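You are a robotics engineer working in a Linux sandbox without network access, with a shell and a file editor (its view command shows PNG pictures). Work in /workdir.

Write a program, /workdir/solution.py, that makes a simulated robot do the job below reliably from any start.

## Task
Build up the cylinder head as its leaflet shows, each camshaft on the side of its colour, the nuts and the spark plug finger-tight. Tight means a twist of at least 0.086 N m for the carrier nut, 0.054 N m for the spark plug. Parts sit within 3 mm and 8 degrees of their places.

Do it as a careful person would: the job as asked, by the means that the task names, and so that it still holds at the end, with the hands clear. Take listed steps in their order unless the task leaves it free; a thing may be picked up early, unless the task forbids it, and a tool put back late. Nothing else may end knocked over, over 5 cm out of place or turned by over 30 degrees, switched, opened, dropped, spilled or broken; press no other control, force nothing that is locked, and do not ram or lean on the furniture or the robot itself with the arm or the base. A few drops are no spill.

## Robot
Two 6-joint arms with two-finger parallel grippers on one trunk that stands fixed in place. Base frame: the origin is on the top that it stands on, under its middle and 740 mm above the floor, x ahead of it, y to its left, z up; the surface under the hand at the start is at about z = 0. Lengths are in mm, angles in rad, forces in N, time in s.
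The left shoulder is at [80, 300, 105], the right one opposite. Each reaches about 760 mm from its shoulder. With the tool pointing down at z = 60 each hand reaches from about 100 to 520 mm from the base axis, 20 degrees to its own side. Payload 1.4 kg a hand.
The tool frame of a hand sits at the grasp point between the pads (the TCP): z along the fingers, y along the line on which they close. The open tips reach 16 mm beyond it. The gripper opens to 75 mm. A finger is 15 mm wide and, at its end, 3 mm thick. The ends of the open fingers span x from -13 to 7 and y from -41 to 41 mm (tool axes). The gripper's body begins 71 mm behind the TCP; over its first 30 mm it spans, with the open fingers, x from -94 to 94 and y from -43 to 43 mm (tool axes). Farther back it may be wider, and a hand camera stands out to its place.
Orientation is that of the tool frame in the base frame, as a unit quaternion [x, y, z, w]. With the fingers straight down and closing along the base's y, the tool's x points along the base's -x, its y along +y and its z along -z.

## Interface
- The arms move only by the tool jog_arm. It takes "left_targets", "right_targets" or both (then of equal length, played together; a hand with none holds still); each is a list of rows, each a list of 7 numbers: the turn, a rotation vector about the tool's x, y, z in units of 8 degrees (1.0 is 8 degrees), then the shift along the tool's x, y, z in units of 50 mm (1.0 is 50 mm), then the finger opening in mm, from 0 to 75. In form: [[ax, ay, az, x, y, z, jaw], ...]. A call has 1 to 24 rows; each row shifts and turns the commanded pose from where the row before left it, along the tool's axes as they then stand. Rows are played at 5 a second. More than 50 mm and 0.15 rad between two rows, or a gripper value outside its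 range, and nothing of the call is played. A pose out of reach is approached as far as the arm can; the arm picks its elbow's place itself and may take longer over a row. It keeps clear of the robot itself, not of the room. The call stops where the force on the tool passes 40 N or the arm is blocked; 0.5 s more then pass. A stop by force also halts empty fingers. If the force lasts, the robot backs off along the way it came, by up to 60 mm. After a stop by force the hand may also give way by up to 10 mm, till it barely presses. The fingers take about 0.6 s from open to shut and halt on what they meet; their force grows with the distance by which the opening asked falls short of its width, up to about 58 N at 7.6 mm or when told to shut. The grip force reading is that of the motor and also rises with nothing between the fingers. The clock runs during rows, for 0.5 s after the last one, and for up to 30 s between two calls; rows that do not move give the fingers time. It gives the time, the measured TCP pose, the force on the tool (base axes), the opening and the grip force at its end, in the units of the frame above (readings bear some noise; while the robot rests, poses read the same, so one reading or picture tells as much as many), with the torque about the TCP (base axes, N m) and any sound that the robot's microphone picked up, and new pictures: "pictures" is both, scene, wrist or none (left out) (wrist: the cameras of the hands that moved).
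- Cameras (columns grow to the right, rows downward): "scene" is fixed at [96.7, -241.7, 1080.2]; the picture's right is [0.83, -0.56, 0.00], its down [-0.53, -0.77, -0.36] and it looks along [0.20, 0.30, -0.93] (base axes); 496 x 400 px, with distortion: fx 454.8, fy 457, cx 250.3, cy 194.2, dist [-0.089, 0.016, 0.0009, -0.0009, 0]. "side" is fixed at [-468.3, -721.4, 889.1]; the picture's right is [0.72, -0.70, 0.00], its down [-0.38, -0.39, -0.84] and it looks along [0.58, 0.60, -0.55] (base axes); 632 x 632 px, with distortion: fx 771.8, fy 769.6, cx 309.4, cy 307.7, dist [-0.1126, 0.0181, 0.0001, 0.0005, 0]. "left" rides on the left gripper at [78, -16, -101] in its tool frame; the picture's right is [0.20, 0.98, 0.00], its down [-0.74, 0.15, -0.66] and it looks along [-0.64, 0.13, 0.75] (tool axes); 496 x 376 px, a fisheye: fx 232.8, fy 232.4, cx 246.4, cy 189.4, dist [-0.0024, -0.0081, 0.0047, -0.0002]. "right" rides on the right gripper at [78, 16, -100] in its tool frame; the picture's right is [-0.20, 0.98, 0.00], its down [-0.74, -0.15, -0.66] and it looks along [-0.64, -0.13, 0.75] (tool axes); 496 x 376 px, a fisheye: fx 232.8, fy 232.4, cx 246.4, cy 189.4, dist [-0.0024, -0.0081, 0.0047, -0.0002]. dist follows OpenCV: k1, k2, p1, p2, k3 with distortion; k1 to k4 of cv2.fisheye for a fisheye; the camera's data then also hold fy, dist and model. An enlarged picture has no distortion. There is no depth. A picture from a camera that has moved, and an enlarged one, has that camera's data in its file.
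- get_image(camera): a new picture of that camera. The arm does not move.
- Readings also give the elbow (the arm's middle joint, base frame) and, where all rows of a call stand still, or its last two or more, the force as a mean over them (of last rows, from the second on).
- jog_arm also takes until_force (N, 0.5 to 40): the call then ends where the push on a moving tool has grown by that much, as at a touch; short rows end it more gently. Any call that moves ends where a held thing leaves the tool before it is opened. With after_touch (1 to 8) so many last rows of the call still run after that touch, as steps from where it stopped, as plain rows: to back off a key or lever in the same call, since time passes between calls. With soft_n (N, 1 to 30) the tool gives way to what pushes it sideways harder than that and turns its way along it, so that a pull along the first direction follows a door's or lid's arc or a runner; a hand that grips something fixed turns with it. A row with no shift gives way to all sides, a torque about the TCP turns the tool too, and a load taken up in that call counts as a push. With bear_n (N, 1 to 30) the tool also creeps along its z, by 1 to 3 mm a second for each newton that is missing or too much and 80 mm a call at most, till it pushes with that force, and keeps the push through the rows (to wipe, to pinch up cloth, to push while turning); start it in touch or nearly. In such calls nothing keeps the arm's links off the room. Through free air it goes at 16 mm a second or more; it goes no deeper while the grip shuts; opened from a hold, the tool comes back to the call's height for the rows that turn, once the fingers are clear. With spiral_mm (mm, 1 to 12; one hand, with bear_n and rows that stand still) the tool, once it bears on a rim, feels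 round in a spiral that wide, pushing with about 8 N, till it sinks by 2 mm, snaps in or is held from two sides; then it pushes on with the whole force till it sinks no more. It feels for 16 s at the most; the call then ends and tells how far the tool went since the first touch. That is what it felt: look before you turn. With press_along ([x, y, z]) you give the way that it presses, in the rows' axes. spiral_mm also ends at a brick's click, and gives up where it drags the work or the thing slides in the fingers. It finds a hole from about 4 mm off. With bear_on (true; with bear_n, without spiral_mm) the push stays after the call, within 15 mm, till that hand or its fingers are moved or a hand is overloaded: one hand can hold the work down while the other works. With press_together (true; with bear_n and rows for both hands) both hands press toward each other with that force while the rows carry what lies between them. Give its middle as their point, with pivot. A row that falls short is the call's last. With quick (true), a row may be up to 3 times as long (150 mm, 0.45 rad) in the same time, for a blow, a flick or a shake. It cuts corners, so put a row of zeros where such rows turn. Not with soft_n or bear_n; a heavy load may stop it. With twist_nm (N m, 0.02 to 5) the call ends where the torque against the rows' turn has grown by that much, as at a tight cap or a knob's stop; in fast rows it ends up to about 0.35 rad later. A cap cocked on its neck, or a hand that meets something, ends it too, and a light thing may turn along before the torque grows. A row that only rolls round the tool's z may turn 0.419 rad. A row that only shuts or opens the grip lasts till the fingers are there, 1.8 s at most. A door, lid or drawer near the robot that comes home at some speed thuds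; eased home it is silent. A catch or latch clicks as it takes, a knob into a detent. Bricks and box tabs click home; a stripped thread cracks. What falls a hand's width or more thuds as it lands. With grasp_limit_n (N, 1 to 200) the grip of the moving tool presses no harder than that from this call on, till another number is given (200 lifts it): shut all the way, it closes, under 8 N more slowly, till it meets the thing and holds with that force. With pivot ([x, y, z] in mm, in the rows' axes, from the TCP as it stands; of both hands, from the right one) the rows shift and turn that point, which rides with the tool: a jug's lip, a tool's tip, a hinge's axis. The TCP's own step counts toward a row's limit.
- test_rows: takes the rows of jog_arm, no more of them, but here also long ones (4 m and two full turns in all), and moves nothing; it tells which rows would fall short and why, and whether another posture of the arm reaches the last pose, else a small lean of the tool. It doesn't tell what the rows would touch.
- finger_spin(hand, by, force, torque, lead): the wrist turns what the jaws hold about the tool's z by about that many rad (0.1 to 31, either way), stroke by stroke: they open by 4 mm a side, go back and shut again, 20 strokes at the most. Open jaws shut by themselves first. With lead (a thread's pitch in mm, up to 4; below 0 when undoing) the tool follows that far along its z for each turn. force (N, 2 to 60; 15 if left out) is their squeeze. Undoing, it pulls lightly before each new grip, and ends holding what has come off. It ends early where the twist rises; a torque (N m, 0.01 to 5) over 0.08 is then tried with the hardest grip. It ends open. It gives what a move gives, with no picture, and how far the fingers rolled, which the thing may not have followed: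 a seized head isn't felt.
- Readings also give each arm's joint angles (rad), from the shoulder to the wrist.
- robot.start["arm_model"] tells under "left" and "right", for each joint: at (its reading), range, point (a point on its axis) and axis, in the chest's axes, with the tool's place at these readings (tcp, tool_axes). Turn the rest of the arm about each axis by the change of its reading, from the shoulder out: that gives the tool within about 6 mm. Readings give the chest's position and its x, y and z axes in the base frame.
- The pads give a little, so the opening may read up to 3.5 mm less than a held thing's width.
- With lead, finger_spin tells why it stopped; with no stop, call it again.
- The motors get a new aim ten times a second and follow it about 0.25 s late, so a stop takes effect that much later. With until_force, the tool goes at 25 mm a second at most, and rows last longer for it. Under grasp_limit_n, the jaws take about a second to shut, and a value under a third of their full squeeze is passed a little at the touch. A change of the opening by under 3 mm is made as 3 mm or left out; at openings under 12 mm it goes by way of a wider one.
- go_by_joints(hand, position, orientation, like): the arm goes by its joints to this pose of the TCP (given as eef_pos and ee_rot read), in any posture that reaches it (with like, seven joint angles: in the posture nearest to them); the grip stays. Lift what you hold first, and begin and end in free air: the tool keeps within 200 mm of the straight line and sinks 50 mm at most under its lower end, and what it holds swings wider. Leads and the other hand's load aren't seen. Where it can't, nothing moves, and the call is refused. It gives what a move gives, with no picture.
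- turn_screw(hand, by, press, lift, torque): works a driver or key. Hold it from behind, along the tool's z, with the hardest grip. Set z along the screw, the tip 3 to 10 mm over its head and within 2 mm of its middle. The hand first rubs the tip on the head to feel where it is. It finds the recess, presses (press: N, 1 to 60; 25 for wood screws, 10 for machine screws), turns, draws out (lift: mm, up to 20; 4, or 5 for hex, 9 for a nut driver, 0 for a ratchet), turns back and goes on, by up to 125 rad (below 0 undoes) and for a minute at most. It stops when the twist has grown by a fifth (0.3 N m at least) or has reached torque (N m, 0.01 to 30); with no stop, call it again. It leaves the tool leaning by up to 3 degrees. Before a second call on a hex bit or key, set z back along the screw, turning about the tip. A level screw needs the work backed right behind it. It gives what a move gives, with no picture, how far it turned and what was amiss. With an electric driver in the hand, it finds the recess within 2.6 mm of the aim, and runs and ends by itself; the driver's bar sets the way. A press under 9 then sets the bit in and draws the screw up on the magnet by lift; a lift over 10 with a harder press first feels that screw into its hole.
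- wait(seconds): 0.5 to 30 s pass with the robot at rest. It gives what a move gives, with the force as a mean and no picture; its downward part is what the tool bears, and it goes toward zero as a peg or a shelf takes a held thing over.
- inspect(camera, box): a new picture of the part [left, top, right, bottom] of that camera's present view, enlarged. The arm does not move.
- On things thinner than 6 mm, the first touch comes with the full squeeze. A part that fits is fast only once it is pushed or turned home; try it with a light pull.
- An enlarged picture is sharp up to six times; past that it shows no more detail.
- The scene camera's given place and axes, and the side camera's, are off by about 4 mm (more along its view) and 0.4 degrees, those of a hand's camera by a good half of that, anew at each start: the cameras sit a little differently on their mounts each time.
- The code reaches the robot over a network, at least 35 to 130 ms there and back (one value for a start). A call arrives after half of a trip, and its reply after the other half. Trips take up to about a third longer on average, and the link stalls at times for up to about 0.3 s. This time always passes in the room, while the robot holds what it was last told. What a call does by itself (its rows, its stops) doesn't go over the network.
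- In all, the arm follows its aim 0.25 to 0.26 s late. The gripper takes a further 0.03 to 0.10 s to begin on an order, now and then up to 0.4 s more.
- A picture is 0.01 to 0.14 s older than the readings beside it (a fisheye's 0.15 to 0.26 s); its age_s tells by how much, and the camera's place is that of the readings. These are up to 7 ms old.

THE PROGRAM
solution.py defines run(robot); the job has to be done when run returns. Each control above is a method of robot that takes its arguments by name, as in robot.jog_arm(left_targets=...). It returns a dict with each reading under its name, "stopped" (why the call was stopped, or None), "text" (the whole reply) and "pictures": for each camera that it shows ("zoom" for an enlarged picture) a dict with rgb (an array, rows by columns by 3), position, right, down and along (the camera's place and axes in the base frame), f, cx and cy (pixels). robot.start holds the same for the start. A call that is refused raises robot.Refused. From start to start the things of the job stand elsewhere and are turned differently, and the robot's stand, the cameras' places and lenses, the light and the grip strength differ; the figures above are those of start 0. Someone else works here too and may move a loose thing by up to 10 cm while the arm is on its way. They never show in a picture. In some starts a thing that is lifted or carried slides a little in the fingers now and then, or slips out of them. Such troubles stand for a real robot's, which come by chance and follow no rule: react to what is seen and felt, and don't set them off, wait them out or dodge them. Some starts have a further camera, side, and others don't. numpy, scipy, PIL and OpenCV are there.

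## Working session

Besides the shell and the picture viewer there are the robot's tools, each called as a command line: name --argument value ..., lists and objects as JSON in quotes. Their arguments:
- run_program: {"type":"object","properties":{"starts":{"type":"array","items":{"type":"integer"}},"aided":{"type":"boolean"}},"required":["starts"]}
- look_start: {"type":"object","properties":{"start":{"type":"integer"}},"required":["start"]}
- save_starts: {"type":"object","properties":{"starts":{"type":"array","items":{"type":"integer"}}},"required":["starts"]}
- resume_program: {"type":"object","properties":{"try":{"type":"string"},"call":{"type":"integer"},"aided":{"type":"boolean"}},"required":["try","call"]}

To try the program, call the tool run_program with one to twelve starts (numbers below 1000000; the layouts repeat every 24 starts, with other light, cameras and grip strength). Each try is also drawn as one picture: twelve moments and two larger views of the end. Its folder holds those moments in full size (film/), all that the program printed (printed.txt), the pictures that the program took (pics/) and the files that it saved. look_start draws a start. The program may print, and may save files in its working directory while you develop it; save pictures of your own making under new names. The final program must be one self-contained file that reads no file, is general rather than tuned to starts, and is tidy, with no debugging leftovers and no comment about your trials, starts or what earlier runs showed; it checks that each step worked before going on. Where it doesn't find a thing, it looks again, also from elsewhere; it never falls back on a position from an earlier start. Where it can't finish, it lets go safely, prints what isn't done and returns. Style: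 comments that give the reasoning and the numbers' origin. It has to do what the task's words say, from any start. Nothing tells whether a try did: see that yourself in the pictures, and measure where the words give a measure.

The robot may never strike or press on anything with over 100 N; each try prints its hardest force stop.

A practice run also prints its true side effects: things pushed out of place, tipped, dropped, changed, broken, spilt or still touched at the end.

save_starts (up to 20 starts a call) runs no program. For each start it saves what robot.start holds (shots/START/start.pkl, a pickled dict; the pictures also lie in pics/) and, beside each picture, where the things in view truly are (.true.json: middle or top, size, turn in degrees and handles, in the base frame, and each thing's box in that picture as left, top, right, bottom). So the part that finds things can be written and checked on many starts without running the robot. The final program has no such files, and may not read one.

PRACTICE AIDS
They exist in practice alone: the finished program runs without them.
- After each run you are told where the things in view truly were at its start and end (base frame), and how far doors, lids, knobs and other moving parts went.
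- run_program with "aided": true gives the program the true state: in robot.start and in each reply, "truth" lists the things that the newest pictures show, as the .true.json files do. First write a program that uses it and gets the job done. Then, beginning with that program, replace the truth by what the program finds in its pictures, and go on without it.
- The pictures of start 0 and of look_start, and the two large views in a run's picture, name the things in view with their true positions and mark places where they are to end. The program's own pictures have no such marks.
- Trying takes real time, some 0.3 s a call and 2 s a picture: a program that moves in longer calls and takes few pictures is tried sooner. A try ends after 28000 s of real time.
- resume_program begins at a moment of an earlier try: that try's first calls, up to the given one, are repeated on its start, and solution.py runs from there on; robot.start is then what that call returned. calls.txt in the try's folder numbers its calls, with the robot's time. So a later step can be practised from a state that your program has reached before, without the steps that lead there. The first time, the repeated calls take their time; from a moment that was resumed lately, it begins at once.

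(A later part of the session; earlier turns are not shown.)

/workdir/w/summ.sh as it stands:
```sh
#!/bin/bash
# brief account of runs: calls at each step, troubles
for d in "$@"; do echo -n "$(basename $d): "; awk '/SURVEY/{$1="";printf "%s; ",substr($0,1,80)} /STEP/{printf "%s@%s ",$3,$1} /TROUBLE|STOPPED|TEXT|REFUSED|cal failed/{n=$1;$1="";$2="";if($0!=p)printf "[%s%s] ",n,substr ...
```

run_program --starts '[104,106,108,113,114,116,98,101,109,110,115,103]' --aided true

```text
start 104: the program ran to its end; ended at 349 s after 191 calls; force stops 0; side effects: none; picture: runs/051_start104/film.png
truly, at the start (base frame, mm): blue inlet camshaft middle [408.0, 583.0, 34.0], turned -91.0 degrees; red exhaust camshaft middle [142.0, 580.0, 18.0], turned -123.0 degrees; bucket tappet middle [129.0, 415.0, 11.0], turned -154.0 degrees; bucket tappet middle [532.0, 572.0, 11.0], turned 158.0 degrees; bucket tappet middle [486.0, 642.0, 11.0], turned 162.0 degrees; bucket tappet middle [248.0, 385.0, 11.0], turned 170.0 degrees; dowel pin middle [267.0, 134.0, 12.0], turned 27.0 degrees; cam carrier middle [384.0, 229.0, 9.0], turned 112.0 degrees; dowel pin middle [414.0, 477.0, 12.0], turned 97.0 degrees; cam carrier middle [161.0, 182.0, 9.0], turned 156.0 degrees; carrier nut middle [568.0, 97.0, 6.0], turned 92.0 degrees; carrier nut middle [536.0, 148.0, 6.0], turned -67.0 degrees; carrier nut middle [423.0, 139.0, 6.0], turned 51.0 degrees; carrier nut middle [243.0, 283.0, 6.0], turned -54.0 degrees; spark plug middle [487.0, 142.0, 48.0], turned -90.0 degrees; gearbox mainshaft middle [365.0, -200.0, 104.0], turned -90.0 degrees
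truly, at the end (base frame, mm): blue inlet camshaft middle [404.0, 388.0, 98.0], turned -90.0 degrees; red exhaust camshaft middle [326.0, 388.0, 98.0], turned -90.0 degrees; bucket tappet middle [129.0, 415.0, 11.0], turned -154.0 degrees; bucket tappet middle [532.0, 572.0, 11.0], turned 158.0 degrees; bucket tappet middle [486.0, 642.0, 11.0], turned 162.0 degrees; bucket tappet middle [248.0, 385.0, 11.0], turned 170.0 degrees; dowel pin middle [267.0, 134.0, 12.0], turned 27.0 degrees; cam carrier middle [384.0, 229.0, 9.0], turned 112.0 degrees; dowel pin middle [414.0, 477.0, 12.0], turned 97.0 degrees; cam carrier middle [161.0, 182.0, 9.0], turned 156.0 degrees; carrier nut middle [568.0, 97.0, 6.0], turned 92.0 degrees; carrier nut middle [536.0, 148.0, 6.0], turned -67.0 degrees; carrier nut middle [423.0, 139.0, 6.0], turned 51.0 degrees; carrier nut middle [243.0, 283.0, 6.0], turned -54.0 degrees; spark plug middle [487.0, 142.0, 48.0], turned -90.0 degrees
END ok 2 calls 191 real 564 cpu 86

start 106: the program ran to its end; ended at 365 s after 181 calls; force stops 0; side effects: none; picture: runs/051_start106/film.png
truly, at the start (base frame, mm): blue inlet camshaft middle [466.0, 593.0, 34.0], turned -83.0 degrees; red exhaust camshaft middle [238.0, 290.0, 18.0], turned 94.0 degrees; bucket tappet middle [287.0, 535.0, 11.0], turned -47.0 degrees; bucket tappet middle [264.0, 592.0, 11.0], turned -84.0 degrees; bucket tappet middle [218.0, 656.0, 11.0], turned -81.0 degrees; bucket tappet middle [201.0, 451.0, 11.0], turned 170.0 degrees; dowel pin middle [381.0, 155.0, 12.0], turned 125.0 degrees; cam carrier middle [114.0, 456.0, 9.0], turned 34.0 degrees; dowel pin middle [416.0, 127.0, 12.0], turned 113.0 degrees; cam carrier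 middle [172.0, 169.0, 9.0], turned -7.0 degrees; carrier nut middle [514.0, 382.0, 6.0], turned -135.0 degrees; carrier nut middle [488.0, 459.0, 6.0], turned -153.0 degrees; carrier nut middle [294.0, 163.0, 6.0], turned -38.0 degrees; carrier nut middle [442.0, 180.0, 6.0], turned -39.0 degrees; spark plug middle [490.0, 202.0, 48.0], turned -91.0 degrees; gearbox mainshaft middle [365.0, -200.0, 104.0], turned -90.0 degrees
truly, at the end (base frame, mm): blue inlet camshaft middle [402.0, 387.0, 98.0], turned -90.0 degrees; red exhaust camshaft middle [326.0, 388.0, 98.0], turned -90.0 degrees; bucket tappet middle [287.0, 535.0, 11.0], turned -47.0 degrees; bucket tappet middle [264.0, 592.0, 11.0], turned -84.0 degrees; bucket tappet middle [218.0, 656.0, 11.0], turned -81.0 degrees; bucket tappet middle [201.0, 451.0, 11.0], turned 170.0 degrees; dowel pin middle [381.0, 155.0, 12.0], turned 125.0 degrees; cam carrier middle [114.0, 456.0, 9.0], turned 34.0 degrees; dowel pin middle [416.0, 127.0, 12.0], turned 113.0 degrees; cam carrier middle [172.0, 169.0, 9.0], turned -7.0 degrees; carrier nut middle [514.0, 382.0, 6.0], turned -135.0 degrees; carrier nut middle [488.0, 459.0, 6.0], turned -153.0 degrees; carrier nut middle [294.0, 163.0, 6.0], turned -38.0 degrees; carrier nut middle [442.0, 180.0, 6.0], turned -39.0 degrees; spark plug middle [490.0, 202.0, 48.0], turned -91.0 degrees
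END ok 2 calls 181 real 662 cpu 122

start 108: the program ran to its end; ended at 351 s after 138 calls; force stops 0; side effects: none; picture: runs/051_start108/film.png
truly, at the start (base frame, mm): blue inlet camshaft middle [483.0, 610.0, 34.0], turned -91.0 degrees; red exhaust camshaft middle [399.0, 611.0, 34.0], turned -91.0 degrees; bucket tappet middle [125.0, 532.0, 11.0], turned 146.0 degrees; bucket tappet middle [502.0, 411.0, 11.0], turned 85.0 degrees; bucket tappet middle [83.0, 592.0, 11.0], turned -175.0 degrees; bucket tappet middle [132.0, 329.0, 11.0], turned -2.0 degrees; dowel pin middle [270.0, 177.0, 12.0], turned 102.0 degrees; cam carrier middle [345.0, 244.0, 9.0], turned -80.0 degrees; dowel pin middle [486.0, 308.0, 12.0], turned -15.0 degrees; cam carrier middle [211.0, 435.0, 9.0], turned -178.0 degrees; carrier nut middle [230.0, 295.0, 6.0], turned 154.0 degrees; carrier nut middle [453.0, 229.0, 6.0], turned 103.0 degrees; carrier nut middle [206.0, 245.0, 6.0], turned 41.0 degrees; carrier nut middle [521.0, 306.0, 6.0], turned -176.0 degrees; spark plug middle [429.0, 108.0, 48.0], turned -95.0 degrees; gearbox mainshaft middle [365.0, -200.0, 104.0], turned -90.0 degrees
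truly, at the end (base frame, mm): blue inlet camshaft middle [404.0, 389.0, 98.0], turned -90.0 degrees; red exhaust camshaft middle [326.0, 387.0, 98.0], turned -90.0 degrees; bucket tappet middle [125.0, 532.0, 11.0], turned 146.0 degrees; bucket tappet middle [502.0, 411.0, 11.0], turned 85.0 degrees; bucket tappet middle [83.0, 592.0, 11.0], turned -175.0 degrees; bucket tappet middle [132.0, 329.0, 11.0], turned -2.0 degrees; dowel pin middle [270.0, 177.0, 12.0], turned 102.0 degrees; cam carrier middle [345.0, 244.0, 9.0], turned -80.0 degrees; dowel pin middle [486.0, 308.0, 12.0], turned -15.0 degrees; cam carrier middle [211.0, 435.0, 9.0], turned -178.0 degrees; carrier nut middle [230.0, 295.0, 6.0], turned 154.0 degrees; carrier nut middle [453.0, 229.0, 6.0], turned 103.0 degrees; carrier nut middle [206.0, 245.0, 6.0], turned 41.0 degrees; carrier nut middle [521.0, 306.0, 6.0], turned -176.0 degrees; spark plug middle [429.0, 108.0, 48.0], turned -95.0 degrees
END ok 2 calls 138 real 730 cpu 174

start 113: the program ran to its end; ended at 344 s after 194 calls; force stops 0; side effects: none; picture: runs/051_start113/film.png
truly, at the start (base frame, mm): blue inlet camshaft middle [424.0, 604.0, 34.0], turned -93.0 degrees; red exhaust camshaft middle [340.0, 609.0, 34.0], turned -93.0 degrees; bucket tappet middle [493.0, 499.0, 11.0], turned -158.0 degrees; bucket tappet middle [292.0, 208.0, 11.0], turned 75.0 degrees; bucket tappet middle [123.0, 559.0, 11.0], turned -126.0 degrees; bucket tappet middle [327.0, 483.0, 11.0], turned 76.0 degrees; dowel pin middle [201.0, 347.0, 12.0], turned 29.0 degrees; cam carrier middle [188.0, 432.0, 9.0], turned 95.0 degrees; dowel pin middle [515.0, 437.0, 12.0], turned 22.0 degrees; cam carrier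 middle [399.0, 218.0, 9.0], turned -38.0 degrees; carrier nut middle [191.0, 127.0, 6.0], turned -124.0 degrees; carrier nut middle [280.0, 253.0, 6.0], turned 82.0 degrees; carrier nut middle [503.0, 340.0, 6.0], turned 0.0 degrees; carrier nut middle [257.0, 368.0, 6.0], turned 50.0 degrees; spark plug middle [499.0, 208.0, 48.0], turned -88.0 degrees; gearbox mainshaft middle [365.0, -200.0, 104.0], turned -90.0 degrees
truly, at the end (base frame, mm): blue inlet camshaft middle [402.0, 387.0, 98.0], turned -90.0 degrees; red exhaust camshaft middle [326.0, 387.0, 98.0], turned -90.0 degrees; bucket tappet middle [493.0, 499.0, 11.0], turned -158.0 degrees; bucket tappet middle [292.0, 208.0, 11.0], turned 75.0 degrees; bucket tappet middle [123.0, 559.0, 11.0], turned -126.0 degrees; bucket tappet middle [327.0, 483.0, 11.0], turned 76.0 degrees; dowel pin middle [201.0, 347.0, 12.0], turned 29.0 degrees; cam carrier middle [188.0, 432.0, 9.0], turned 95.0 degrees; dowel pin middle [515.0, 437.0, 12.0], turned 22.0 degrees; cam carrier middle [399.0, 218.0, 9.0], turned -38.0 degrees; carrier nut middle [191.0, 127.0, 6.0], turned -124.0 degrees; carrier nut middle [280.0, 253.0, 6.0], turned 82.0 degrees; carrier nut middle [503.0, 340.0, 6.0], turned 0.0 degrees; carrier nut middle [257.0, 368.0, 6.0], turned 50.0 degrees; spark plug middle [499.0, 208.0, 48.0], turned -88.0 degrees
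END ok 2 calls 194 real 583 cpu 91

start 114: the program ran to its end; ended at 522 s after 248 calls; force stops 0; side effects: none; picture: runs/051_start114/film.png
truly, at the start (base frame, mm): blue inlet camshaft middle [482.0, 602.0, 34.0], turned -102.0 degrees; red exhaust camshaft middle [163.0, 531.0, 18.0], turned 144.0 degrees; bucket tappet middle [502.0, 453.0, 11.0], turned -160.0 degrees; bucket tappet middle [228.0, 287.0, 11.0], turned 170.0 degrees; bucket tappet middle [95.0, 626.0, 11.0], turned 138.0 degrees; bucket tappet middle [261.0, 576.0, 11.0], turned 112.0 degrees; dowel pin middle [476.0, 335.0, 12.0], turned 96.0 degrees; cam carrier middle [150.0, 291.0, 9.0], turned -169.0 degrees; dowel pin middle [235.0, 358.0, 12.0], turned -42.0 degrees; cam carrier middle [361.0, 169.0, 9.0], turned 75.0 degrees; carrier nut middle [339.0, 225.0, 6.0], turned -27.0 degrees; carrier nut middle [543.0, 86.0, 6.0], turned 119.0 degrees; carrier nut middle [275.0, 238.0, 6.0], turned -129.0 degrees; carrier nut middle [196.0, 130.0, 6.0], turned -102.0 degrees; spark plug middle [487.0, 206.0, 48.0], turned -103.0 degrees; pin stand middle [496.0, 243.0, 12.0], turned -103.0 degrees
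truly, at the end (base frame, mm): blue inlet camshaft middle [402.0, 388.0, 98.0], turned -90.0 degrees; red exhaust camshaft middle [326.0, 388.0, 98.0], turned -90.0 degrees; bucket tappet middle [502.0, 453.0, 11.0], turned -160.0 degrees; bucket tappet middle [228.0, 287.0, 11.0], turned 170.0 degrees; bucket tappet middle [95.0, 626.0, 11.0], turned 138.0 degrees; bucket tappet middle [261.0, 576.0, 11.0], turned 112.0 degrees; dowel pin middle [476.0, 335.0, 12.0], turned 96.0 degrees; cam carrier middle [150.0, 291.0, 9.0], turned -169.0 degrees; dowel pin middle [235.0, 358.0, 12.0], turned -42.0 degrees; cam carrier middle [361.0, 169.0, 9.0], turned 75.0 degrees; carrier nut middle [339.0, 225.0, 6.0], turned -27.0 degrees; carrier nut middle [543.0, 86.0, 6.0], turned 119.0 degrees; carrier nut middle [275.0, 238.0, 6.0], turned -129.0 degrees; carrier nut middle [196.0, 130.0, 6.0], turned -102.0 degrees; spark plug middle [487.0, 206.0, 48.0], turned -103.0 degrees
END ok 2 calls 248 real 810 cpu 183

start 116: the program ran to its end; ended at 455 s after 210 calls; force stops 0; side effects: none; picture: runs/051_start116/film.png
truly, at the start (base frame, mm): blue inlet camshaft middle [408.0, 588.0, 34.0], turned -93.0 degrees; red exhaust camshaft middle [324.0, 591.0, 34.0], turned -93.0 degrees; bucket tappet middle [149.0, 650.0, 11.0], turned -118.0 degrees; bucket tappet middle [166.0, 573.0, 11.0], turned 164.0 degrees; bucket tappet middle [262.0, 511.0, 11.0], turned 74.0 degrees; bucket tappet middle [231.0, 404.0, 11.0], turned 39.0 degrees; dowel pin middle [474.0, 118.0, 12.0], turned -26.0 degrees; cam carrier middle [524.0, 415.0, 9.0], turned -10.0 degrees; dowel pin middle [435.0, 166.0, 12.0], turned 126.0 degrees; cam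 carrier middle [204.0, 222.0, 9.0], turned 37.0 degrees; carrier nut middle [326.0, 86.0, 6.0], turned 93.0 degrees; carrier nut middle [327.0, 203.0, 6.0], turned 101.0 degrees; carrier nut middle [438.0, 222.0, 6.0], turned -146.0 degrees; carrier nut middle [296.0, 131.0, 6.0], turned -21.0 degrees; spark plug middle [498.0, 178.0, 48.0], turned -90.0 degrees; gearbox mainshaft middle [365.0, -200.0, 104.0], turned -90.0 degrees
truly, at the end (base frame, mm): blue inlet camshaft middle [402.0, 387.0, 98.0], turned -90.0 degrees; red exhaust camshaft middle [328.0, 372.0, 98.0], turned 90.0 degrees; bucket tappet middle [149.0, 650.0, 11.0], turned -118.0 degrees; bucket tappet middle [166.0, 573.0, 11.0], turned 164.0 degrees; bucket tappet middle [262.0, 511.0, 11.0], turned 74.0 degrees; bucket tappet middle [231.0, 404.0, 11.0], turned 39.0 degrees; dowel pin middle [474.0, 118.0, 12.0], turned -26.0 degrees; cam carrier middle [524.0, 415.0, 9.0], turned -10.0 degrees; dowel pin middle [435.0, 166.0, 12.0], turned 126.0 degrees; cam carrier middle [204.0, 222.0, 9.0], turned 37.0 degrees; carrier nut middle [326.0, 86.0, 6.0], turned 93.0 degrees; carrier nut middle [327.0, 203.0, 6.0], turned 101.0 degrees; carrier nut middle [438.0, 222.0, 6.0], turned -146.0 degrees; carrier nut middle [296.0, 131.0, 6.0], turned -21.0 degrees; spark plug middle [498.0, 178.0, 48.0], turned -90.0 degrees
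END ok 2 calls 210 real 762 cpu 172

start 98: the program ran to its end; ended at 328 s after 191 calls; force stops 0; side effects: none; picture: runs/051_start98/film.png
truly, at the start (base frame, mm): blue inlet camshaft middle [353.0, 529.0, 34.0], turned -92.0 degrees; red exhaust camshaft middle [269.0, 532.0, 34.0], turned -92.0 degrees; bucket tappet middle [446.0, 319.0, 11.0], turned 4.0 degrees; bucket tappet middle [199.0, 478.0, 11.0], turned -165.0 degrees; bucket tappet middle [158.0, 535.0, 11.0], turned -59.0 degrees; bucket tappet middle [435.0, 543.0, 11.0], turned -24.0 degrees; dowel pin middle [333.0, 407.0, 22.0], turned -141.0 degrees; cam carrier middle [161.0, 372.0, 9.0], turned 173.0 degrees; dowel pin middle [442.0, 205.0, 12.0], turned -92.0 degrees; cam carrier middle [328.0, 233.0, 9.0], turned -90.0 degrees; carrier nut middle [189.0, 236.0, 6.0], turned -136.0 degrees; carrier nut middle [311.0, 95.0, 6.0], turned 51.0 degrees; carrier nut middle [269.0, 156.0, 6.0], turned -64.0 degrees; carrier nut middle [184.0, 95.0, 6.0], turned -34.0 degrees; spark plug middle [402.0, 88.0, 48.0], turned -111.0 degrees; gearbox mainshaft middle [315.0, -250.0, 104.0], turned -90.0 degrees
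truly, at the end (base frame, mm): blue inlet camshaft middle [353.0, 339.0, 98.0], turned -90.0 degrees; red exhaust camshaft middle [278.0, 339.0, 98.0], turned -90.0 degrees; bucket tappet middle [446.0, 319.0, 11.0], turned 4.0 degrees; bucket tappet middle [199.0, 478.0, 11.0], turned -165.0 degrees; bucket tappet middle [158.0, 535.0, 11.0], turned -59.0 degrees; bucket tappet middle [435.0, 543.0, 11.0], turned -24.0 degrees; dowel pin middle [333.0, 407.0, 22.0], turned -141.0 degrees; cam carrier middle [161.0, 372.0, 9.0], turned 173.0 degrees; dowel pin middle [442.0, 205.0, 12.0], turned -92.0 degrees; cam carrier middle [328.0, 233.0, 9.0], turned -90.0 degrees; carrier nut middle [189.0, 236.0, 6.0], turned -136.0 degrees; carrier nut middle [311.0, 95.0, 6.0], turned 51.0 degrees; carrier nut middle [269.0, 156.0, 6.0], turned -64.0 degrees; carrier nut middle [184.0, 95.0, 6.0], turned -34.0 degrees; spark plug middle [402.0, 88.0, 48.0], turned -111.0 degrees; end cover middle [245.0, -610.0, 14.0], turned -90.0 degrees
END ok 2 calls 191 real 548 cpu 79

start 101: the program ran to its end; ended at 278 s after 156 calls; force stops 0; side effects: none; picture: runs/051_start101/film.png
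truly, at the start (base frame, mm): blue inlet camshaft middle [400.0, 419.0, 34.0], turned -91.0 degrees; red exhaust camshaft middle [180.0, 300.0, 18.0], turned -97.0 degrees; bucket tappet middle [213.0, 415.0, 11.0], turned -138.0 degrees; bucket tappet middle [476.0, 492.0, 11.0], turned 79.0 degrees; bucket tappet middle [453.0, 163.0, 11.0], turned -118.0 degrees; bucket tappet middle [242.0, 472.0, 11.0], turned 172.0 degrees; dowel pin middle [470.0, 318.0, 12.0], turned 66.0 degrees; cam carrier middle [215.0, 77.0, 9.0], turned -85.0 degrees; dowel pin middle [151.0, 203.0, 12.0], turned 153.0 degrees; cam carrier middle [46.0, 130.0, 9.0], turned 55.0 degrees; carrier nut middle [458.0, 94.0, 6.0], turned 88.0 degrees; carrier nut middle [394.0, 87.0, 6.0], turned 30.0 degrees; carrier nut middle [178.0, 159.0, 6.0], turned -13.0 degrees; carrier nut middle [340.0, 47.0, 6.0], turned 35.0 degrees; spark plug middle [459.0, -29.0, 48.0], turned -97.0 degrees; bronze bush middle [405.0, -238.0, 20.0], turned -90.0 degrees
truly, at the end (base frame, mm): blue inlet camshaft middle [352.0, 238.0, 98.0], turned -90.0 degrees; red exhaust camshaft middle [276.0, 238.0, 98.0], turned -90.0 degrees; bucket tappet middle [213.0, 415.0, 11.0], turned -138.0 degrees; bucket tappet middle [476.0, 492.0, 11.0], turned 79.0 degrees; bucket tappet middle [453.0, 163.0, 11.0], turned -118.0 degrees; bucket tappet middle [242.0, 472.0, 11.0], turned 172.0 degrees; dowel pin middle [470.0, 318.0, 12.0], turned 66.0 degrees; cam carrier middle [215.0, 77.0, 9.0], turned -85.0 degrees; dowel pin middle [151.0, 203.0, 12.0], turned 153.0 degrees; cam carrier middle [46.0, 130.0, 9.0], turned 55.0 degrees; carrier nut middle [458.0, 94.0, 6.0], turned 88.0 degrees; carrier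 nut middle [394.0, 87.0, 6.0], turned 30.0 degrees; carrier nut middle [178.0, 159.0, 6.0], turned -13.0 degrees; carrier nut middle [340.0, 47.0, 6.0], turned 35.0 degrees; spark plug middle [459.0, -29.0, 48.0], turned -97.0 degrees
END ok 2 calls 156 real 494 cpu 74

start 109: the program ran to its end; ended at 496 s after 262 calls; force stops 0; side effects: none; picture: runs/051_start109/film.png
truly, at the start (base frame, mm): blue inlet camshaft middle [464.0, 295.0, 34.0], turned -101.0 degrees; red exhaust camshaft middle [223.0, 330.0, 18.0], turned 102.0 degrees; bucket tappet middle [528.0, 168.0, 11.0], turned -43.0 degrees; bucket tappet middle [254.0, 253.0, 11.0], turned 73.0 degrees; bucket tappet middle [240.0, 157.0, 11.0], turned 52.0 degrees; bucket tappet middle [258.0, 38.0, 11.0], turned 101.0 degrees; dowel pin middle [478.0, 193.0, 12.0], turned 120.0 degrees; cam carrier middle [215.0, 17.0, 9.0], turned 2.0 degrees; dowel pin middle [377.0, 185.0, 12.0], turned 150.0 degrees; cam carrier middle [267.0, -124.0, 9.0], turned 118.0 degrees; carrier nut middle [520.0, 1.0, 6.0], turned 147.0 degrees; carrier nut middle [297.0, 215.0, 6.0], turned -35.0 degrees; carrier nut middle [510.0, 73.0, 6.0], turned -112.0 degrees; carrier nut middle [192.0, 219.0, 6.0], turned -53.0 degrees; spark plug middle [391.0, -181.0, 48.0], turned -97.0 degrees; large golden gear middle [377.0, -285.0, 19.0], turned -90.0 degrees
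truly, at the end (base frame, mm): blue inlet camshaft middle [404.0, 88.0, 98.0], turned -90.0 degrees; red exhaust camshaft middle [326.0, 88.0, 98.0], turned -90.0 degrees; bucket tappet middle [528.0, 168.0, 11.0], turned -43.0 degrees; bucket tappet middle [254.0, 253.0, 11.0], turned 73.0 degrees; bucket tappet middle [240.0, 157.0, 11.0], turned 52.0 degrees; bucket tappet middle [258.0, 38.0, 11.0], turned 101.0 degrees; dowel pin middle [478.0, 193.0, 12.0], turned 120.0 degrees; cam carrier middle [215.0, 17.0, 9.0], turned 2.0 degrees; dowel pin middle [377.0, 185.0, 12.0], turned 150.0 degrees; cam carrier middle [267.0, -124.0, 9.0], turned 118.0 degrees; carrier nut middle [520.0, 1.0, 6.0], turned 147.0 degrees; carrier nut middle [297.0, 215.0, 6.0], turned -35.0 degrees; carrier nut middle [510.0, 73.0, 6.0], turned -112.0 degrees; carrier nut middle [192.0, 219.0, 6.0], turned -53.0 degrees; spark plug middle [391.0, -181.0, 48.0], turned -97.0 degrees
END ok 2 calls 262 real 731 cpu 136

start 110: the program ran to its end; ended at 430 s after 222 calls; force stops 0; side effects: none; picture: runs/051_start110/film.png
truly, at the start (base frame, mm): blue inlet camshaft middle [479.0, 290.0, 34.0], turned -85.0 degrees; red exhaust camshaft middle [215.0, 167.0, 18.0], turned -160.0 degrees; bucket tappet middle [257.0, 341.0, 11.0], turned 47.0 degrees; bucket tappet middle [524.0, 80.0, 11.0], turned 171.0 degrees; bucket tappet middle [316.0, 299.0, 11.0], turned -76.0 degrees; bucket tappet middle [262.0, 251.0, 11.0], turned 137.0 degrees; dowel pin middle [494.0, 169.0, 12.0], turned -53.0 degrees; cam carrier middle [165.0, 33.0, 9.0], turned 86.0 degrees; dowel pin middle [258.0, -92.0, 12.0], turned 146.0 degrees; cam carrier middle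 [462.0, -210.0, 9.0], turned 98.0 degrees; carrier nut middle [158.0, -195.0, 6.0], turned -52.0 degrees; carrier nut middle [327.0, -57.0, 6.0], turned -141.0 degrees; carrier nut middle [306.0, -98.0, 6.0], turned 168.0 degrees; carrier nut middle [375.0, -43.0, 6.0], turned 114.0 degrees; spark plug middle [450.0, -131.0, 48.0], turned -110.0 degrees; large golden gear middle [377.0, -285.0, 19.0], turned -90.0 degrees
truly, at the end (base frame, mm): blue inlet camshaft middle [402.0, 88.0, 98.0], turned -90.0 degrees; red exhaust camshaft middle [326.0, 88.0, 98.0], turned -90.0 degrees; bucket tappet middle [257.0, 341.0, 11.0], turned 47.0 degrees; bucket tappet middle [524.0, 80.0, 11.0], turned 171.0 degrees; bucket tappet middle [316.0, 299.0, 11.0], turned -76.0 degrees; bucket tappet middle [262.0, 251.0, 11.0], turned 137.0 degrees; dowel pin middle [494.0, 169.0, 12.0], turned -53.0 degrees; cam carrier middle [165.0, 33.0, 9.0], turned 86.0 degrees; dowel pin middle [258.0, -92.0, 12.0], turned 146.0 degrees; cam carrier middle [462.0, -210.0, 9.0], turned 98.0 degrees; carrier nut middle [158.0, -195.0, 6.0], turned -52.0 degrees; carrier nut middle [327.0, -57.0, 6.0], turned -141.0 degrees; carrier nut middle [306.0, -98.0, 6.0], turned 168.0 degrees; carrier nut middle [375.0, -43.0, 6.0], turned 114.0 degrees; spark plug middle [450.0, -131.0, 48.0], turned -110.0 degrees
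END ok 2 calls 222 real 699 cpu 132

start 115: the program ran to its end; ended at 242 s after 122 calls; force stops 0; side effects: none; picture: runs/051_start115/film.png
truly, at the start (base frame, mm): blue inlet camshaft middle [501.0, 315.0, 34.0], turned -100.0 degrees; red exhaust camshaft middle [418.0, 329.0, 34.0], turned -100.0 degrees; bucket tappet middle [296.0, 349.0, 11.0], turned 22.0 degrees; bucket tappet middle [297.0, 277.0, 11.0], turned -111.0 degrees; bucket tappet middle [143.0, 234.0, 11.0], turned 122.0 degrees; bucket tappet middle [514.0, 155.0, 11.0], turned 176.0 degrees; dowel pin middle [226.0, 218.0, 12.0], turned 6.0 degrees; cam carrier middle [241.0, 23.0, 9.0], turned 61.0 degrees; dowel pin middle [596.0, -104.0, 12.0], turned -17.0 degrees; cam carrier middle [316.0, -72.0, 9.0], turned -115.0 degrees; carrier nut middle [410.0, -26.0, 6.0], turned 134.0 degrees; carrier nut middle [202.0, 182.0, 6.0], turned 24.0 degrees; carrier nut middle [438.0, -122.0, 6.0], turned -73.0 degrees; carrier nut middle [485.0, 80.0, 6.0], turned 117.0 degrees; spark plug middle [511.0, -59.0, 48.0], turned -90.0 degrees; double sliding gear middle [370.0, -330.0, 29.0], turned -90.0 degrees
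truly, at the end (base frame, mm): blue inlet camshaft middle [404.0, 139.0, 98.0], turned -90.0 degrees; red exhaust camshaft middle [327.0, 139.0, 98.0], turned -90.0 degrees; bucket tappet middle [296.0, 349.0, 11.0], turned 22.0 degrees; bucket tappet middle [297.0, 277.0, 11.0], turned -111.0 degrees; bucket tappet middle [143.0, 234.0, 11.0], turned 122.0 degrees; bucket tappet middle [514.0, 155.0, 11.0], turned 176.0 degrees; dowel pin middle [226.0, 218.0, 12.0], turned 6.0 degrees; cam carrier middle [241.0, 23.0, 9.0], turned 61.0 degrees; dowel pin middle [596.0, -104.0, 12.0], turned -17.0 degrees; cam carrier middle [316.0, -72.0, 9.0], turned -115.0 degrees; carrier nut middle [410.0, -26.0, 6.0], turned 134.0 degrees; carrier nut middle [202.0, 182.0, 6.0], turned 24.0 degrees; carrier nut middle [438.0, -122.0, 6.0], turned -73.0 degrees; carrier nut middle [485.0, 80.0, 6.0], turned 117.0 degrees; spark plug middle [511.0, -59.0, 48.0], turned -90.0 degrees
END ok 2 calls 122 real 506 cpu 83

start 103: the program ran to its end; ended at 338 s after 166 calls; force stops 0; side effects: none; picture: runs/051_start103/film.png
truly, at the start (base frame, mm): blue inlet camshaft middle [493.0, 71.0, 18.0], turned 104.0 degrees; red exhaust camshaft middle [398.0, 259.0, 34.0], turned -89.0 degrees; bucket tappet middle [231.0, 222.0, 11.0], turned -71.0 degrees; bucket tappet middle [251.0, 356.0, 11.0], turned -137.0 degrees; bucket tappet middle [315.0, 214.0, 11.0], turned -86.0 degrees; bucket tappet middle [282.0, 268.0, 11.0], turned -176.0 degrees; dowel pin middle [560.0, -204.0, 12.0], turned -165.0 degrees; cam carrier middle [158.0, 45.0, 9.0], turned -8.0 degrees; dowel pin middle [253.0, -185.0, 12.0], turned 96.0 degrees; cam carrier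 middle [353.0, -119.0, 9.0], turned -67.0 degrees; carrier nut middle [374.0, -33.0, 6.0], turned -54.0 degrees; carrier nut middle [515.0, -48.0, 6.0], turned 28.0 degrees; carrier nut middle [533.0, 89.0, 6.0], turned -1.0 degrees; carrier nut middle [154.0, -62.0, 6.0], turned -132.0 degrees; spark plug middle [473.0, -172.0, 48.0], turned -83.0 degrees; large golden gear middle [377.0, -285.0, 19.0], turned -90.0 degrees
truly, at the end (base frame, mm): blue inlet camshaft middle [403.0, 88.0, 98.0], turned -90.0 degrees; red exhaust camshaft middle [326.0, 89.0, 98.0], turned -90.0 degrees; bucket tappet middle [231.0, 222.0, 11.0], turned -71.0 degrees; bucket tappet middle [251.0, 356.0, 11.0], turned -137.0 degrees; bucket tappet middle [315.0, 214.0, 11.0], turned -86.0 degrees; bucket tappet middle [282.0, 268.0, 11.0], turned -176.0 degrees; dowel pin middle [560.0, -204.0, 12.0], turned -165.0 degrees; cam carrier middle [158.0, 45.0, 9.0], turned -8.0 degrees; dowel pin middle [253.0, -185.0, 12.0], turned 96.0 degrees; cam carrier middle [353.0, -119.0, 9.0], turned -67.0 degrees; carrier nut middle [374.0, -33.0, 6.0], turned -54.0 degrees; carrier nut middle [515.0, -48.0, 6.0], turned 28.0 degrees; carrier nut middle [533.0, 89.0, 6.0], turned -1.0 degrees; carrier nut middle [154.0, -62.0, 6.0], turned -132.0 degrees; spark plug middle [473.0, -172.0, 48.0], turned -83.0 degrees
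END ok 2 calls 166 real 587 cpu 95
```

```bash
cd /workdir/runs; ../w/summ.sh 051*; grep -h -E "z side|confirm cam" 051*/log.txt | cut -c1-110; sed -n '1,200p' 051_start116/log.txt | grep -v -E "^[0-9]+ +(cal|z |aim|head|best|loose|rolled|unload|risen|load)" | cut -c1-170
```

```text
051_start101:  SURVEY 101 err [2. 1.] max 2 [' rest 0.57', 'stand 0.69'] missed []; 0@59 1@93  FINAL {'blue inlet camshaft': (4,), 'red exhaust camshaft': (4,)} END ok
051_start103:  SURVEY 103 err [-1. 1.] max 8 [' rest 0.61', 'stand 0.71'] missed []; 0@69 (relay) 1@133  FINAL {'blue inlet camshaft': (4,), 'red exhaust camshaft': (4,)} END ok
051_start104:  SURVEY 104 err [ 4. -0.] max 5 [' rest 0.47', 'stand 0.67'] missed [('el pin', ; 0@78 1@149  FINAL {'blue inlet camshaft': (4,), 'red exhaust camshaft': (3,)} END ok
051_start106:  SURVEY 106 err [-5. -8.] max 2 [' rest 0.53', 'stand 0.69'] missed []; 0@46 1@151  FINAL {'blue inlet camshaft': (3,), 'red exhaust camshaft': (4,)} END ok
051_start108:  SURVEY 108 err [-14. 9.] max 17 [' rest 0.47', 'stand 0.63'] missed []; 0@47 1@84 [95  the camshaft is not where it was]  FINAL {'blue inlet camshaft': (5,), 'red exhaust camshaft': (2,)} END ok
051_start109:  SURVEY 109 err [-5. 2.] max 2 [' rest 0.58', 'stand 0.79'] missed []; 0@61 1@91 (relay) (relay) (relay)  FINAL {'blue inlet camshaft': (4,), 'red exhaust camshaft': (5,)} END ok
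051_start110:  SURVEY 110 err [ 6. -2.] max 1 [' rest 0.48', 'stand 0.68'] missed []; 0@61 1@95 [106  stopped in row 8 (left hand): the held thi] [106  the left arm was stopped: stopped in row 8]  FINAL {'blue inlet camshaft': (4,), 'red exhaust camshaft': (5,)} END ok
051_start113:  SURVEY 113 err [ 3. 13.] max 3 [' rest 0.59', 'stand 0.63', 'FALSE dowel [519. ; 0@48 [55  the fingers landed on something by the cam] 1@158  FINAL {'blue inlet camshaft': (4,), 'red exhaust camshaft': (4,)} END ok
051_start114:  SURVEY 114 err [-2. -6.] max 7 [' rest 0.83', 'stand 0.50'] missed []; 0@58 1@138 (relay) (relay)  FINAL {'blue inlet camshaft': (5,), 'red exhaust camshaft': (4,)} END ok
051_start115:  SURVEY 115 err [ 1. 11.] max 4 [' rest 0.56', 'stand 0.71'] missed []; 0@61 1@88  FINAL {'blue inlet camshaft': (4,), 'red exhaust camshaft': (5,)} END ok
051_start116:  SURVEY 116 err [-1. 2.] max 16 ['stand 0.65', ' rest 0.55', 'FALSE nut [439. 69; 0@57 1@163  FINAL {'blue inlet camshaft': (4,), 'red exhaust camshaft': (2,)} END ok
051_start98:  SURVEY 98 err [11. 4.] max 3 [' rest 0.60', 'stand 0.70'] missed []; 0@60 1@111 [162  the camshaft did not go in]  FINAL {'blue inlet camshaft': (5,), 'red exhaust camshaft': (5,)} END ok
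89     z side [0. 0.56 0.31] | T [35.42 7.09 99. ] off [-2.3 -2.2 0.7] tilt 4/4
93   confirm camshaft [-0.62 -0.31 -0.41] 3.75
148     z side [-1.03 0.88 0.31] | T [-40.58 7.09 99. ] off [-1.2 -2.5 0.7] tilt 4/4
152   confirm camshaft [-0.56 -0.29 -0.09] 3.97
129     z side [0.49 0.65 0.22] | T [38. 8. 99.] off [-0.1 -1.4 0.8] tilt 4/4
133   confirm camshaft [-0.15 -0.08 -0.13] 3.98
158     z side [0.23 1.29 0.33] | T [-39. 9. 98.] off [-0.9 -1. -0.3] tilt 4/4
162   confirm camshaft [-0.57 0.54 -0.11] 3.33
145     z side [-0.56 0.66 1.62] | T [37. 8. 99.] off [-0.1 -1.4 -0.7] tilt 4/4
149   confirm camshaft [0.67 -0.24 0.63] 3.75
184     z side [-0.75 0.11 0.74] | T [-39. 8. 99.] off [0. -0.8 0.2] tilt 3/4
188   confirm camshaft [-0.66 -0.33 0.78] 3.36
78     z side [-0.23 0.17 2.5 ] | T [37. 9. 100.] off [-0.5 0.1 -0.5] tilt 4/4
82   confirm camshaft [0.78 -0.18 0.7 ] 5.53
147     z side [-0.45 -0.53 0.13] | T [37. 7. 98.] off [-0.3 -1.2 -0.1] tilt 3/3
151   confirm camshaft [-0.4 -1.4 -0.15] 3.39
174     z side [-0.06 0.3 0.77] | T [-39. 8. 99.] off [-0.6 -1. 0.2] tilt 4/4
178   confirm camshaft [-0.49 -0.64 -0.05] 3.85
80     z side [-0.15 0.31 2.42] | T [37. 9. 100.] off [-0.5 -0. -0.4] tilt 4/4
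84   confirm camshaft [0.72 0.42 0.26] 4.58
131     z side [-0.38 -0.94 2.14] | T [-39. 7. 100.] off [-0.3 -0.8 -0.1] tilt 4/4
135   confirm camshaft [-0.72 -1.37 0.81] 2.04
87     z side [0.2 0.74 0.4 ] | T [37. 8. 99.] off [-0.9 -1.4 0.5] tilt 4/4
91   confirm camshaft [0.83 -0.15 -0.11] 2.84
254     z side [0.69 0.4 0.3 ] | T [-39. 8. 98.] off [-1.3 -1.1 -0.3] tilt 5/4
258   confirm camshaft [-0.65 -0.66 0.25] 4.45
91     z side [-0.19 -0.31 1.66] | T [37. 8. 100.] off [-0.5 -0.4 0.4] tilt 4/4
95   confirm camshaft [-0.24 -0.62 -0.17] 4.10
144     z side [0.37 -0.63 1.17] | T [-39. 7. 100.] off [-1.1 -1.1 0.8] tilt 4/4
148   confirm camshaft [0.64 -1.2 -0.04] 5.74
214     z side [0.12 0.96 0.32] | T [-39. 8. 98.] off [-0.8 -1.7 -0.4] tilt 5/4
218   confirm camshaft [-0.57 0.09 -0.16] 4.38
94     z side [-0.66 0.48 3.38] | T [37. 8. 101.] off [-0. -1.2 -0.4] tilt 4/4
98   confirm camshaft [-0.09 -0.89 1.32] 7.47
154     z side [-0.32 -1.32 0.29] | T [37. 7. 98.] off [-0.4 -0.4 -0.2] tilt 4/4
158   confirm camshaft [-0.57 -1.42 -0.18] 3.90
187     z side [-0.45 -0.67 1.6 ] | T [-39. 7. 99.] off [-0.2 -1. -0.5] tilt 4/4
191   confirm camshaft [-0.59 -1.43 0.93] 4.17
91     z side [-1.33 -1.12 4.02] | T [37. 8. 101.] off [0.6 0.4 -1. ] tilt 4/3
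95   confirm camshaft [0.47 -1.06 0.75] 7.80
134     z side [-0.03 -0.92 -0.08] | T [37. 8. 98.] off [-0.7 0.2 0.1] tilt 5/5
138   confirm camshaft [-0.49 -0.64 -0.23] 4.64
241     z side [0.19 -0.25 0.97] | T [-39. 8. 99.] off [-0.9 -0.4 -0. ] tilt 4/5
245   confirm camshaft [-0.86 -0.58 -0.51] 4.06
84     z side [0.04 0.68 0.84] | T [37. 9. 99.] off [-0.7 -0.4 0.1] tilt 4/4
88   confirm camshaft [0.8 0.4 -0.26] 4.23
114     z side [0.58 1.13 -0.2 ] | T [-38. 9. 99.] off [-0.2 -0.8 1.2] tilt 5/4
118   confirm camshaft [-0.17 0.54 -0.04] 4.69
91     z side [-0.58 -0.68 2.12] | T [37. 7. 100.] off [-0.1 -1. -0.1] tilt 4/4
95   confirm camshaft [0.37 -1.6 0.28] 6.95
159     z side [0.04 -0.49 0.44] | T [37. 7. 98.] off [-0.7 -1.2 -0.4] tilt 4/4
163   confirm camshaft [-0.55 -1.03 -0.31] 3.35
203     z side [-0.12 0.56 3.25] | T [-39. -8. 100.] off [-0.6 -17.3 -1.3] tilt 5/4
207   confirm camshaft [0.54 0.08 -0.02] 3.20
107     z side [-0.55 0.4 3.41] | T [26.3 4.16 101. ] off [-10.8 -5. -0.4] tilt 4/4
111   confirm camshaft [0.5 -0.19 1.01] 4.77
184     z side [-0.19 0.84 1.68] | T [-49.7 4.16 99. ] off [-11.2 -5.4 -0.7] tilt 3/4
188   confirm camshaft [0.63 0.34 0.88] 4.96
11 leaflet (0.7306677622842565, 178) [212.7 4.7 0. ] 0.18
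18  found carrier  [204. 225. 9.] 0.87
18  found carrier  [522. 415. 9.] 0.71
18  found plug stand  [492. 212. 12.] 0.65
18  found spark plug  [492. 174. 47.] 0.36
18  found tappet  [232. 405. 11.] 0.92
18  found tappet  [262. 512. 11.] 0.85
18  faint tappet  [167. 575. 11.] 0.58
18  faint tappet  [167. 575. 11.] 0.58
18  faint tappet  [333. 539. 11.] 0.32
18  found nut  [436. 223. 5.] 0.65
18  found nut  [295. 133. 6.] 0.65
18  found nut  [326. 205. 6.] 0.61
18  faint nut  [439. 691. 5.] 0.51
18  faint nut  [325. 88. 6.] 0.49
18  faint nut  [325. 88. 5.] 0.46
18  faint nut  [325. 88. 5.] 0.44
18  found dowel brass [472. 119. 12.] 0.88
18  found dowel brass [434. 168. 12.] 0.88
23   resid [0. 0. 0. 0. 0. 0.]
26   resid [1. 1. 0.4 0.5 0.9 0.2]
29   resid [1.2 1.3 0.2 2.1 1.5 0.4]
32   resid [2.2 2. 0.6 2.4 3. 2.1]
35   resid [2.5 1.6 0.8 2.4 3.1 2.2]
35  offsets [-3.3 -8.7 0.6 11.1 4. -34.6] foot [2.1 4.4 -1.4]
39  look left [426. 526. 11.] 53.96
39  found camshaft blue [412. 597. 24.] 0.41
39  found camshaft rest  [365. 583. 10.] 0.55
39  found tappet  [167. 575. 11.] 0.58
39  faint tappet  [323. 608. 11.] 0.43
39  faint tappet  [325. 661. 11.] 0.38
39  faint tappet  [429. 456. 21.] 0.33
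39  faint nut  [439. 691. 5.] 0.51
39  faint nut  [325. 88. 6.] 0.49
39  faint nut  [325. 88. 5.] 0.46
39  faint nut  [325. 88. 5.] 0.44
43  look left [132. 622. 11.] 50.00
43  found tappet  [149. 655. 11.] 0.84
43  spare tappet  [323. 608. 11.] 0.43
43  spare tappet  [325. 661. 11.] 0.38
43  spare tappet  [429. 456. 21.] 0.33
43  faint nut  [439. 691. 5.] 0.51
43  faint nut  [325. 88. 6.] 0.49
43  faint nut  [325. 88. 5.] 0.46
43  faint nut  [325. 88. 5.] 0.44
48  look left [602. 642. 11.] 35.29
48  faint nut  [439. 691. 5.] 0.51
48  faint nut  [325. 88. 6.] 0.49
48  faint nut  [325. 88. 5.] 0.46
48  faint nut  [325. 88. 5.] 0.44
52  look left [618. 101. 11.] 32.80
52  found nut  [439. 691. 5.] 0.51
52  spare nut  [325. 88. 6.] 0.49
52  spare nut  [325. 88. 5.] 0.46
52  spare nut  [325. 88. 5.] 0.44
57  look left [121. 425. 11.] 24.41
57  found camshaft red [324. 576. 33.] 0.32
57 SNAP clock 156 real 549 cpu 104
57 SURVEY 116 err [-1.  2.] max 16 ['stand 0.65', ' rest 0.55', 'FALSE nut [439. 691.   5.] 0.51'] missed [('er nut', 326, 86, 6)]
57 STEP 0 camshaft
57  fetch camshaft [408. 590. 34.] left grasp 148 1.85 4.54
60    part 0.62 [1.99 -0.84 2.11] [-0.01 -0.85 -0.41] | T [43. 208. 34.] off [-1.1 -0.3 -2. ] tilt 0/1
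62    part 0.62 [-0.79 0.61 0.49] [0.42 0.35 0.22] | T [43. 208. 34.] off [-0.3 -1. -2.5] tilt 0/1
65    grasp [-0.46 -0.44 -0.21] gap 27.40 53.70
67    held 0.68 0.58 27.40 [0.02 -0.03 0.76 -0.74 -0.54 0.18] | T [36. 201. 51.] off [-1.9 -1. -1.7] tilt 3/2
67  deliver seat 2.49 0.00 -2.44
71    held 0.69 0.34 27.40 [0.43 -0.1 1.43 -2.32 -0.26 0.39] | T [34. 10. 123.] off [0. -0.1 -0.8] tilt 2/2
88     dip 4.00 [-0.76 1.47 1.95] | T [37. 8. 100.] off [0.1 -2.2 0.1] tilt 1/1
92     TRUE blue [404.0, 387.0, 98.0] 6
95    part 0.60 [1.22 -0.62 -1.87] [-0.16 10.58 0.15] | T [39. 7. 98.] off [0.7 -0.4 -0.2] tilt 6/7
95   confirm camshaft [0.37 -1.6 0.28] 6.95
95  fetch camshaft [404. 389. 98.] left grasp 144 1.53 3.19
100    part 0.61 [0.27 0.16 -0.45] [0.54 -1.26 -0.24] | T [39. 7. 98.] off [0.4 -0.6 0.2] tilt 6/6
102    part 0.63 [0.52 0.36 0.24] [0.03 0.21 0.04] | T [39. 7. 98.] off [-0.1 -0.9 0. ] tilt 6/6
105    grasp [0.17 -0.01 -0.07] gap 27.40 54.10
107    held 0.66 0.62 27.40 [-0.13 0.07 -0.03 -0.27 -0.13 -0.26] | T [36. 5. 108.] off [-0.9 -1.4 0.1] tilt 4/4
107  deliver seat 1.65 0.00 -2.44
109    held 0.65 0.65 27.40 [-0.02 -0.03 0. 0.17 -0.03 -0.04] | T [36. 5. 108.] off [0. -0.7 0.5] tilt 4/4
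155     dip 4.00 [-0.85 0.37 1.19] | T [37. 7. 100.] off [0.2 -2.1 0.8] tilt 2/2
160     TRUE blue [402.0, 387.0, 98.0] 4
163    part 0.63 [-0.28 -0.24 -0.73] [0.08 0.59 -0.04] | T [37. 7. 98.] off [-0.4 -1. 0.3] tilt 4/3
163   confirm camshaft [-0.55 -1.03 -0.31] 3.35
163 SNAP clock 340 real 685 cpu 137
163 STEP 1 camshaft
163  fetch camshaft [323. 576. 34.] left grasp 156 1.15 2.45
167    part 0.37 [0.78 1.39 -0.73] [-1.97 -2.28 -0.47] | T [-41. 211. 34.] off [0.9 14.7 0.9] tilt 0/3
169    part 0.41 [0.35 -1.36 2.59] [1.3 2.82 0.55] | T [-41. 211. 34.] off [0.5 16. -1.7] tilt 0/1
177    grasp [0.14 0.11 0.32] gap 27.40 54.10
179    held 0.37 0.30 27.40 [-0.32 -0.1 -0.4 -1.05 -0.08 -0.33] | T [-43. 210. 51.] off [0.5 18. -3.1] tilt 1/1
179  deliver seat 1.33 0.00 -2.44
184    held 0.40 0.31 27.40 [-0.22 0.01 0.56 0.11 1. 0.02] | T [-38. -10. 129.] off [-0.4 -17.1 -1.1] tilt 4/3
200     dip 4.00 [-0.09 -0.23 4.83] | T [-38. -9. 101.] off [0.4 -17.5 -1.8] tilt 3/1
204     TRUE red  [328.0, 372.0, 98.0] 2
207    part 0.40 [1.02 -0.18 -3.41] [-0.88 7.43 -0.37] | T [-37. -8. 98.] off [0.4 -17.1 0.1] tilt 2/3
207   confirm camshaft [0.54 0.08 -0.02] 3.20
207 SNAP clock 439 real 759 cpu 172
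210 LEAVE True
210 FINAL {'blue inlet camshaft': (4,), 'red exhaust camshaft': (2,)}
210 END ok
```

```bash
cd /workdir/runs/051_start116/dbg; ls | tr '\n' ' '; python -c "
import cv2,numpy as np
ims=[cv2.imread(f) for f in ('0039_find.jpg','0057_find.jpg','0167_part.jpg')]
h=520
cv2.imwrite('/tmp/a.png',np.hstack([cv2.resize(i,(int(i.shape[1]*h/i.shape[0]),h)) for i in ims]))"; cd /workdir/runs; ls -d */dbg/*.pkl 2>/dev/null | cut -c1-3 | uniq -c | tr '\n' ' '
```

```text
0011_leaflet.jpg 0023_cal.jpg 0026_cal.jpg 0029_cal.jpg 0032_cal.jpg 0035_cal.jpg 0039_find.jpg 0043_find.jpg 0048_find.jpg 0052_find.jpg 0057_find.jpg 0060_part.jpg 0062_part.jpg 0067_held.jpg 0070_head.jpg 0071_held.jpg 0077_head.jpg 0080_head.jpg 0084_head.jpg 0087_head.jpg 0094_head.jpg 0095_part.jpg 0099_head.jpg 0100_part.jpg 0102_part.jpg 0107_held.jpg 0108_head.jpg 0109_held.jpg 0121_head.jpg 0132_head.jpg 0143_head.jpg 0154_head.jpg 0162_head.jpg 0163_part.jpg 0167_part.jpg 0169_part.jpg 0179_held.jpg 0183_head.jpg 0184_held.jpg 0196_head.jpg 0199_head.jpg 0206_head.jpg 0207_part.jpg       6 029       7 030      16 031      12 032      37 033     299 035     200 036     527 039     749 040     300 041      17 044     276 047     227 048     150 049     869 050 
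```

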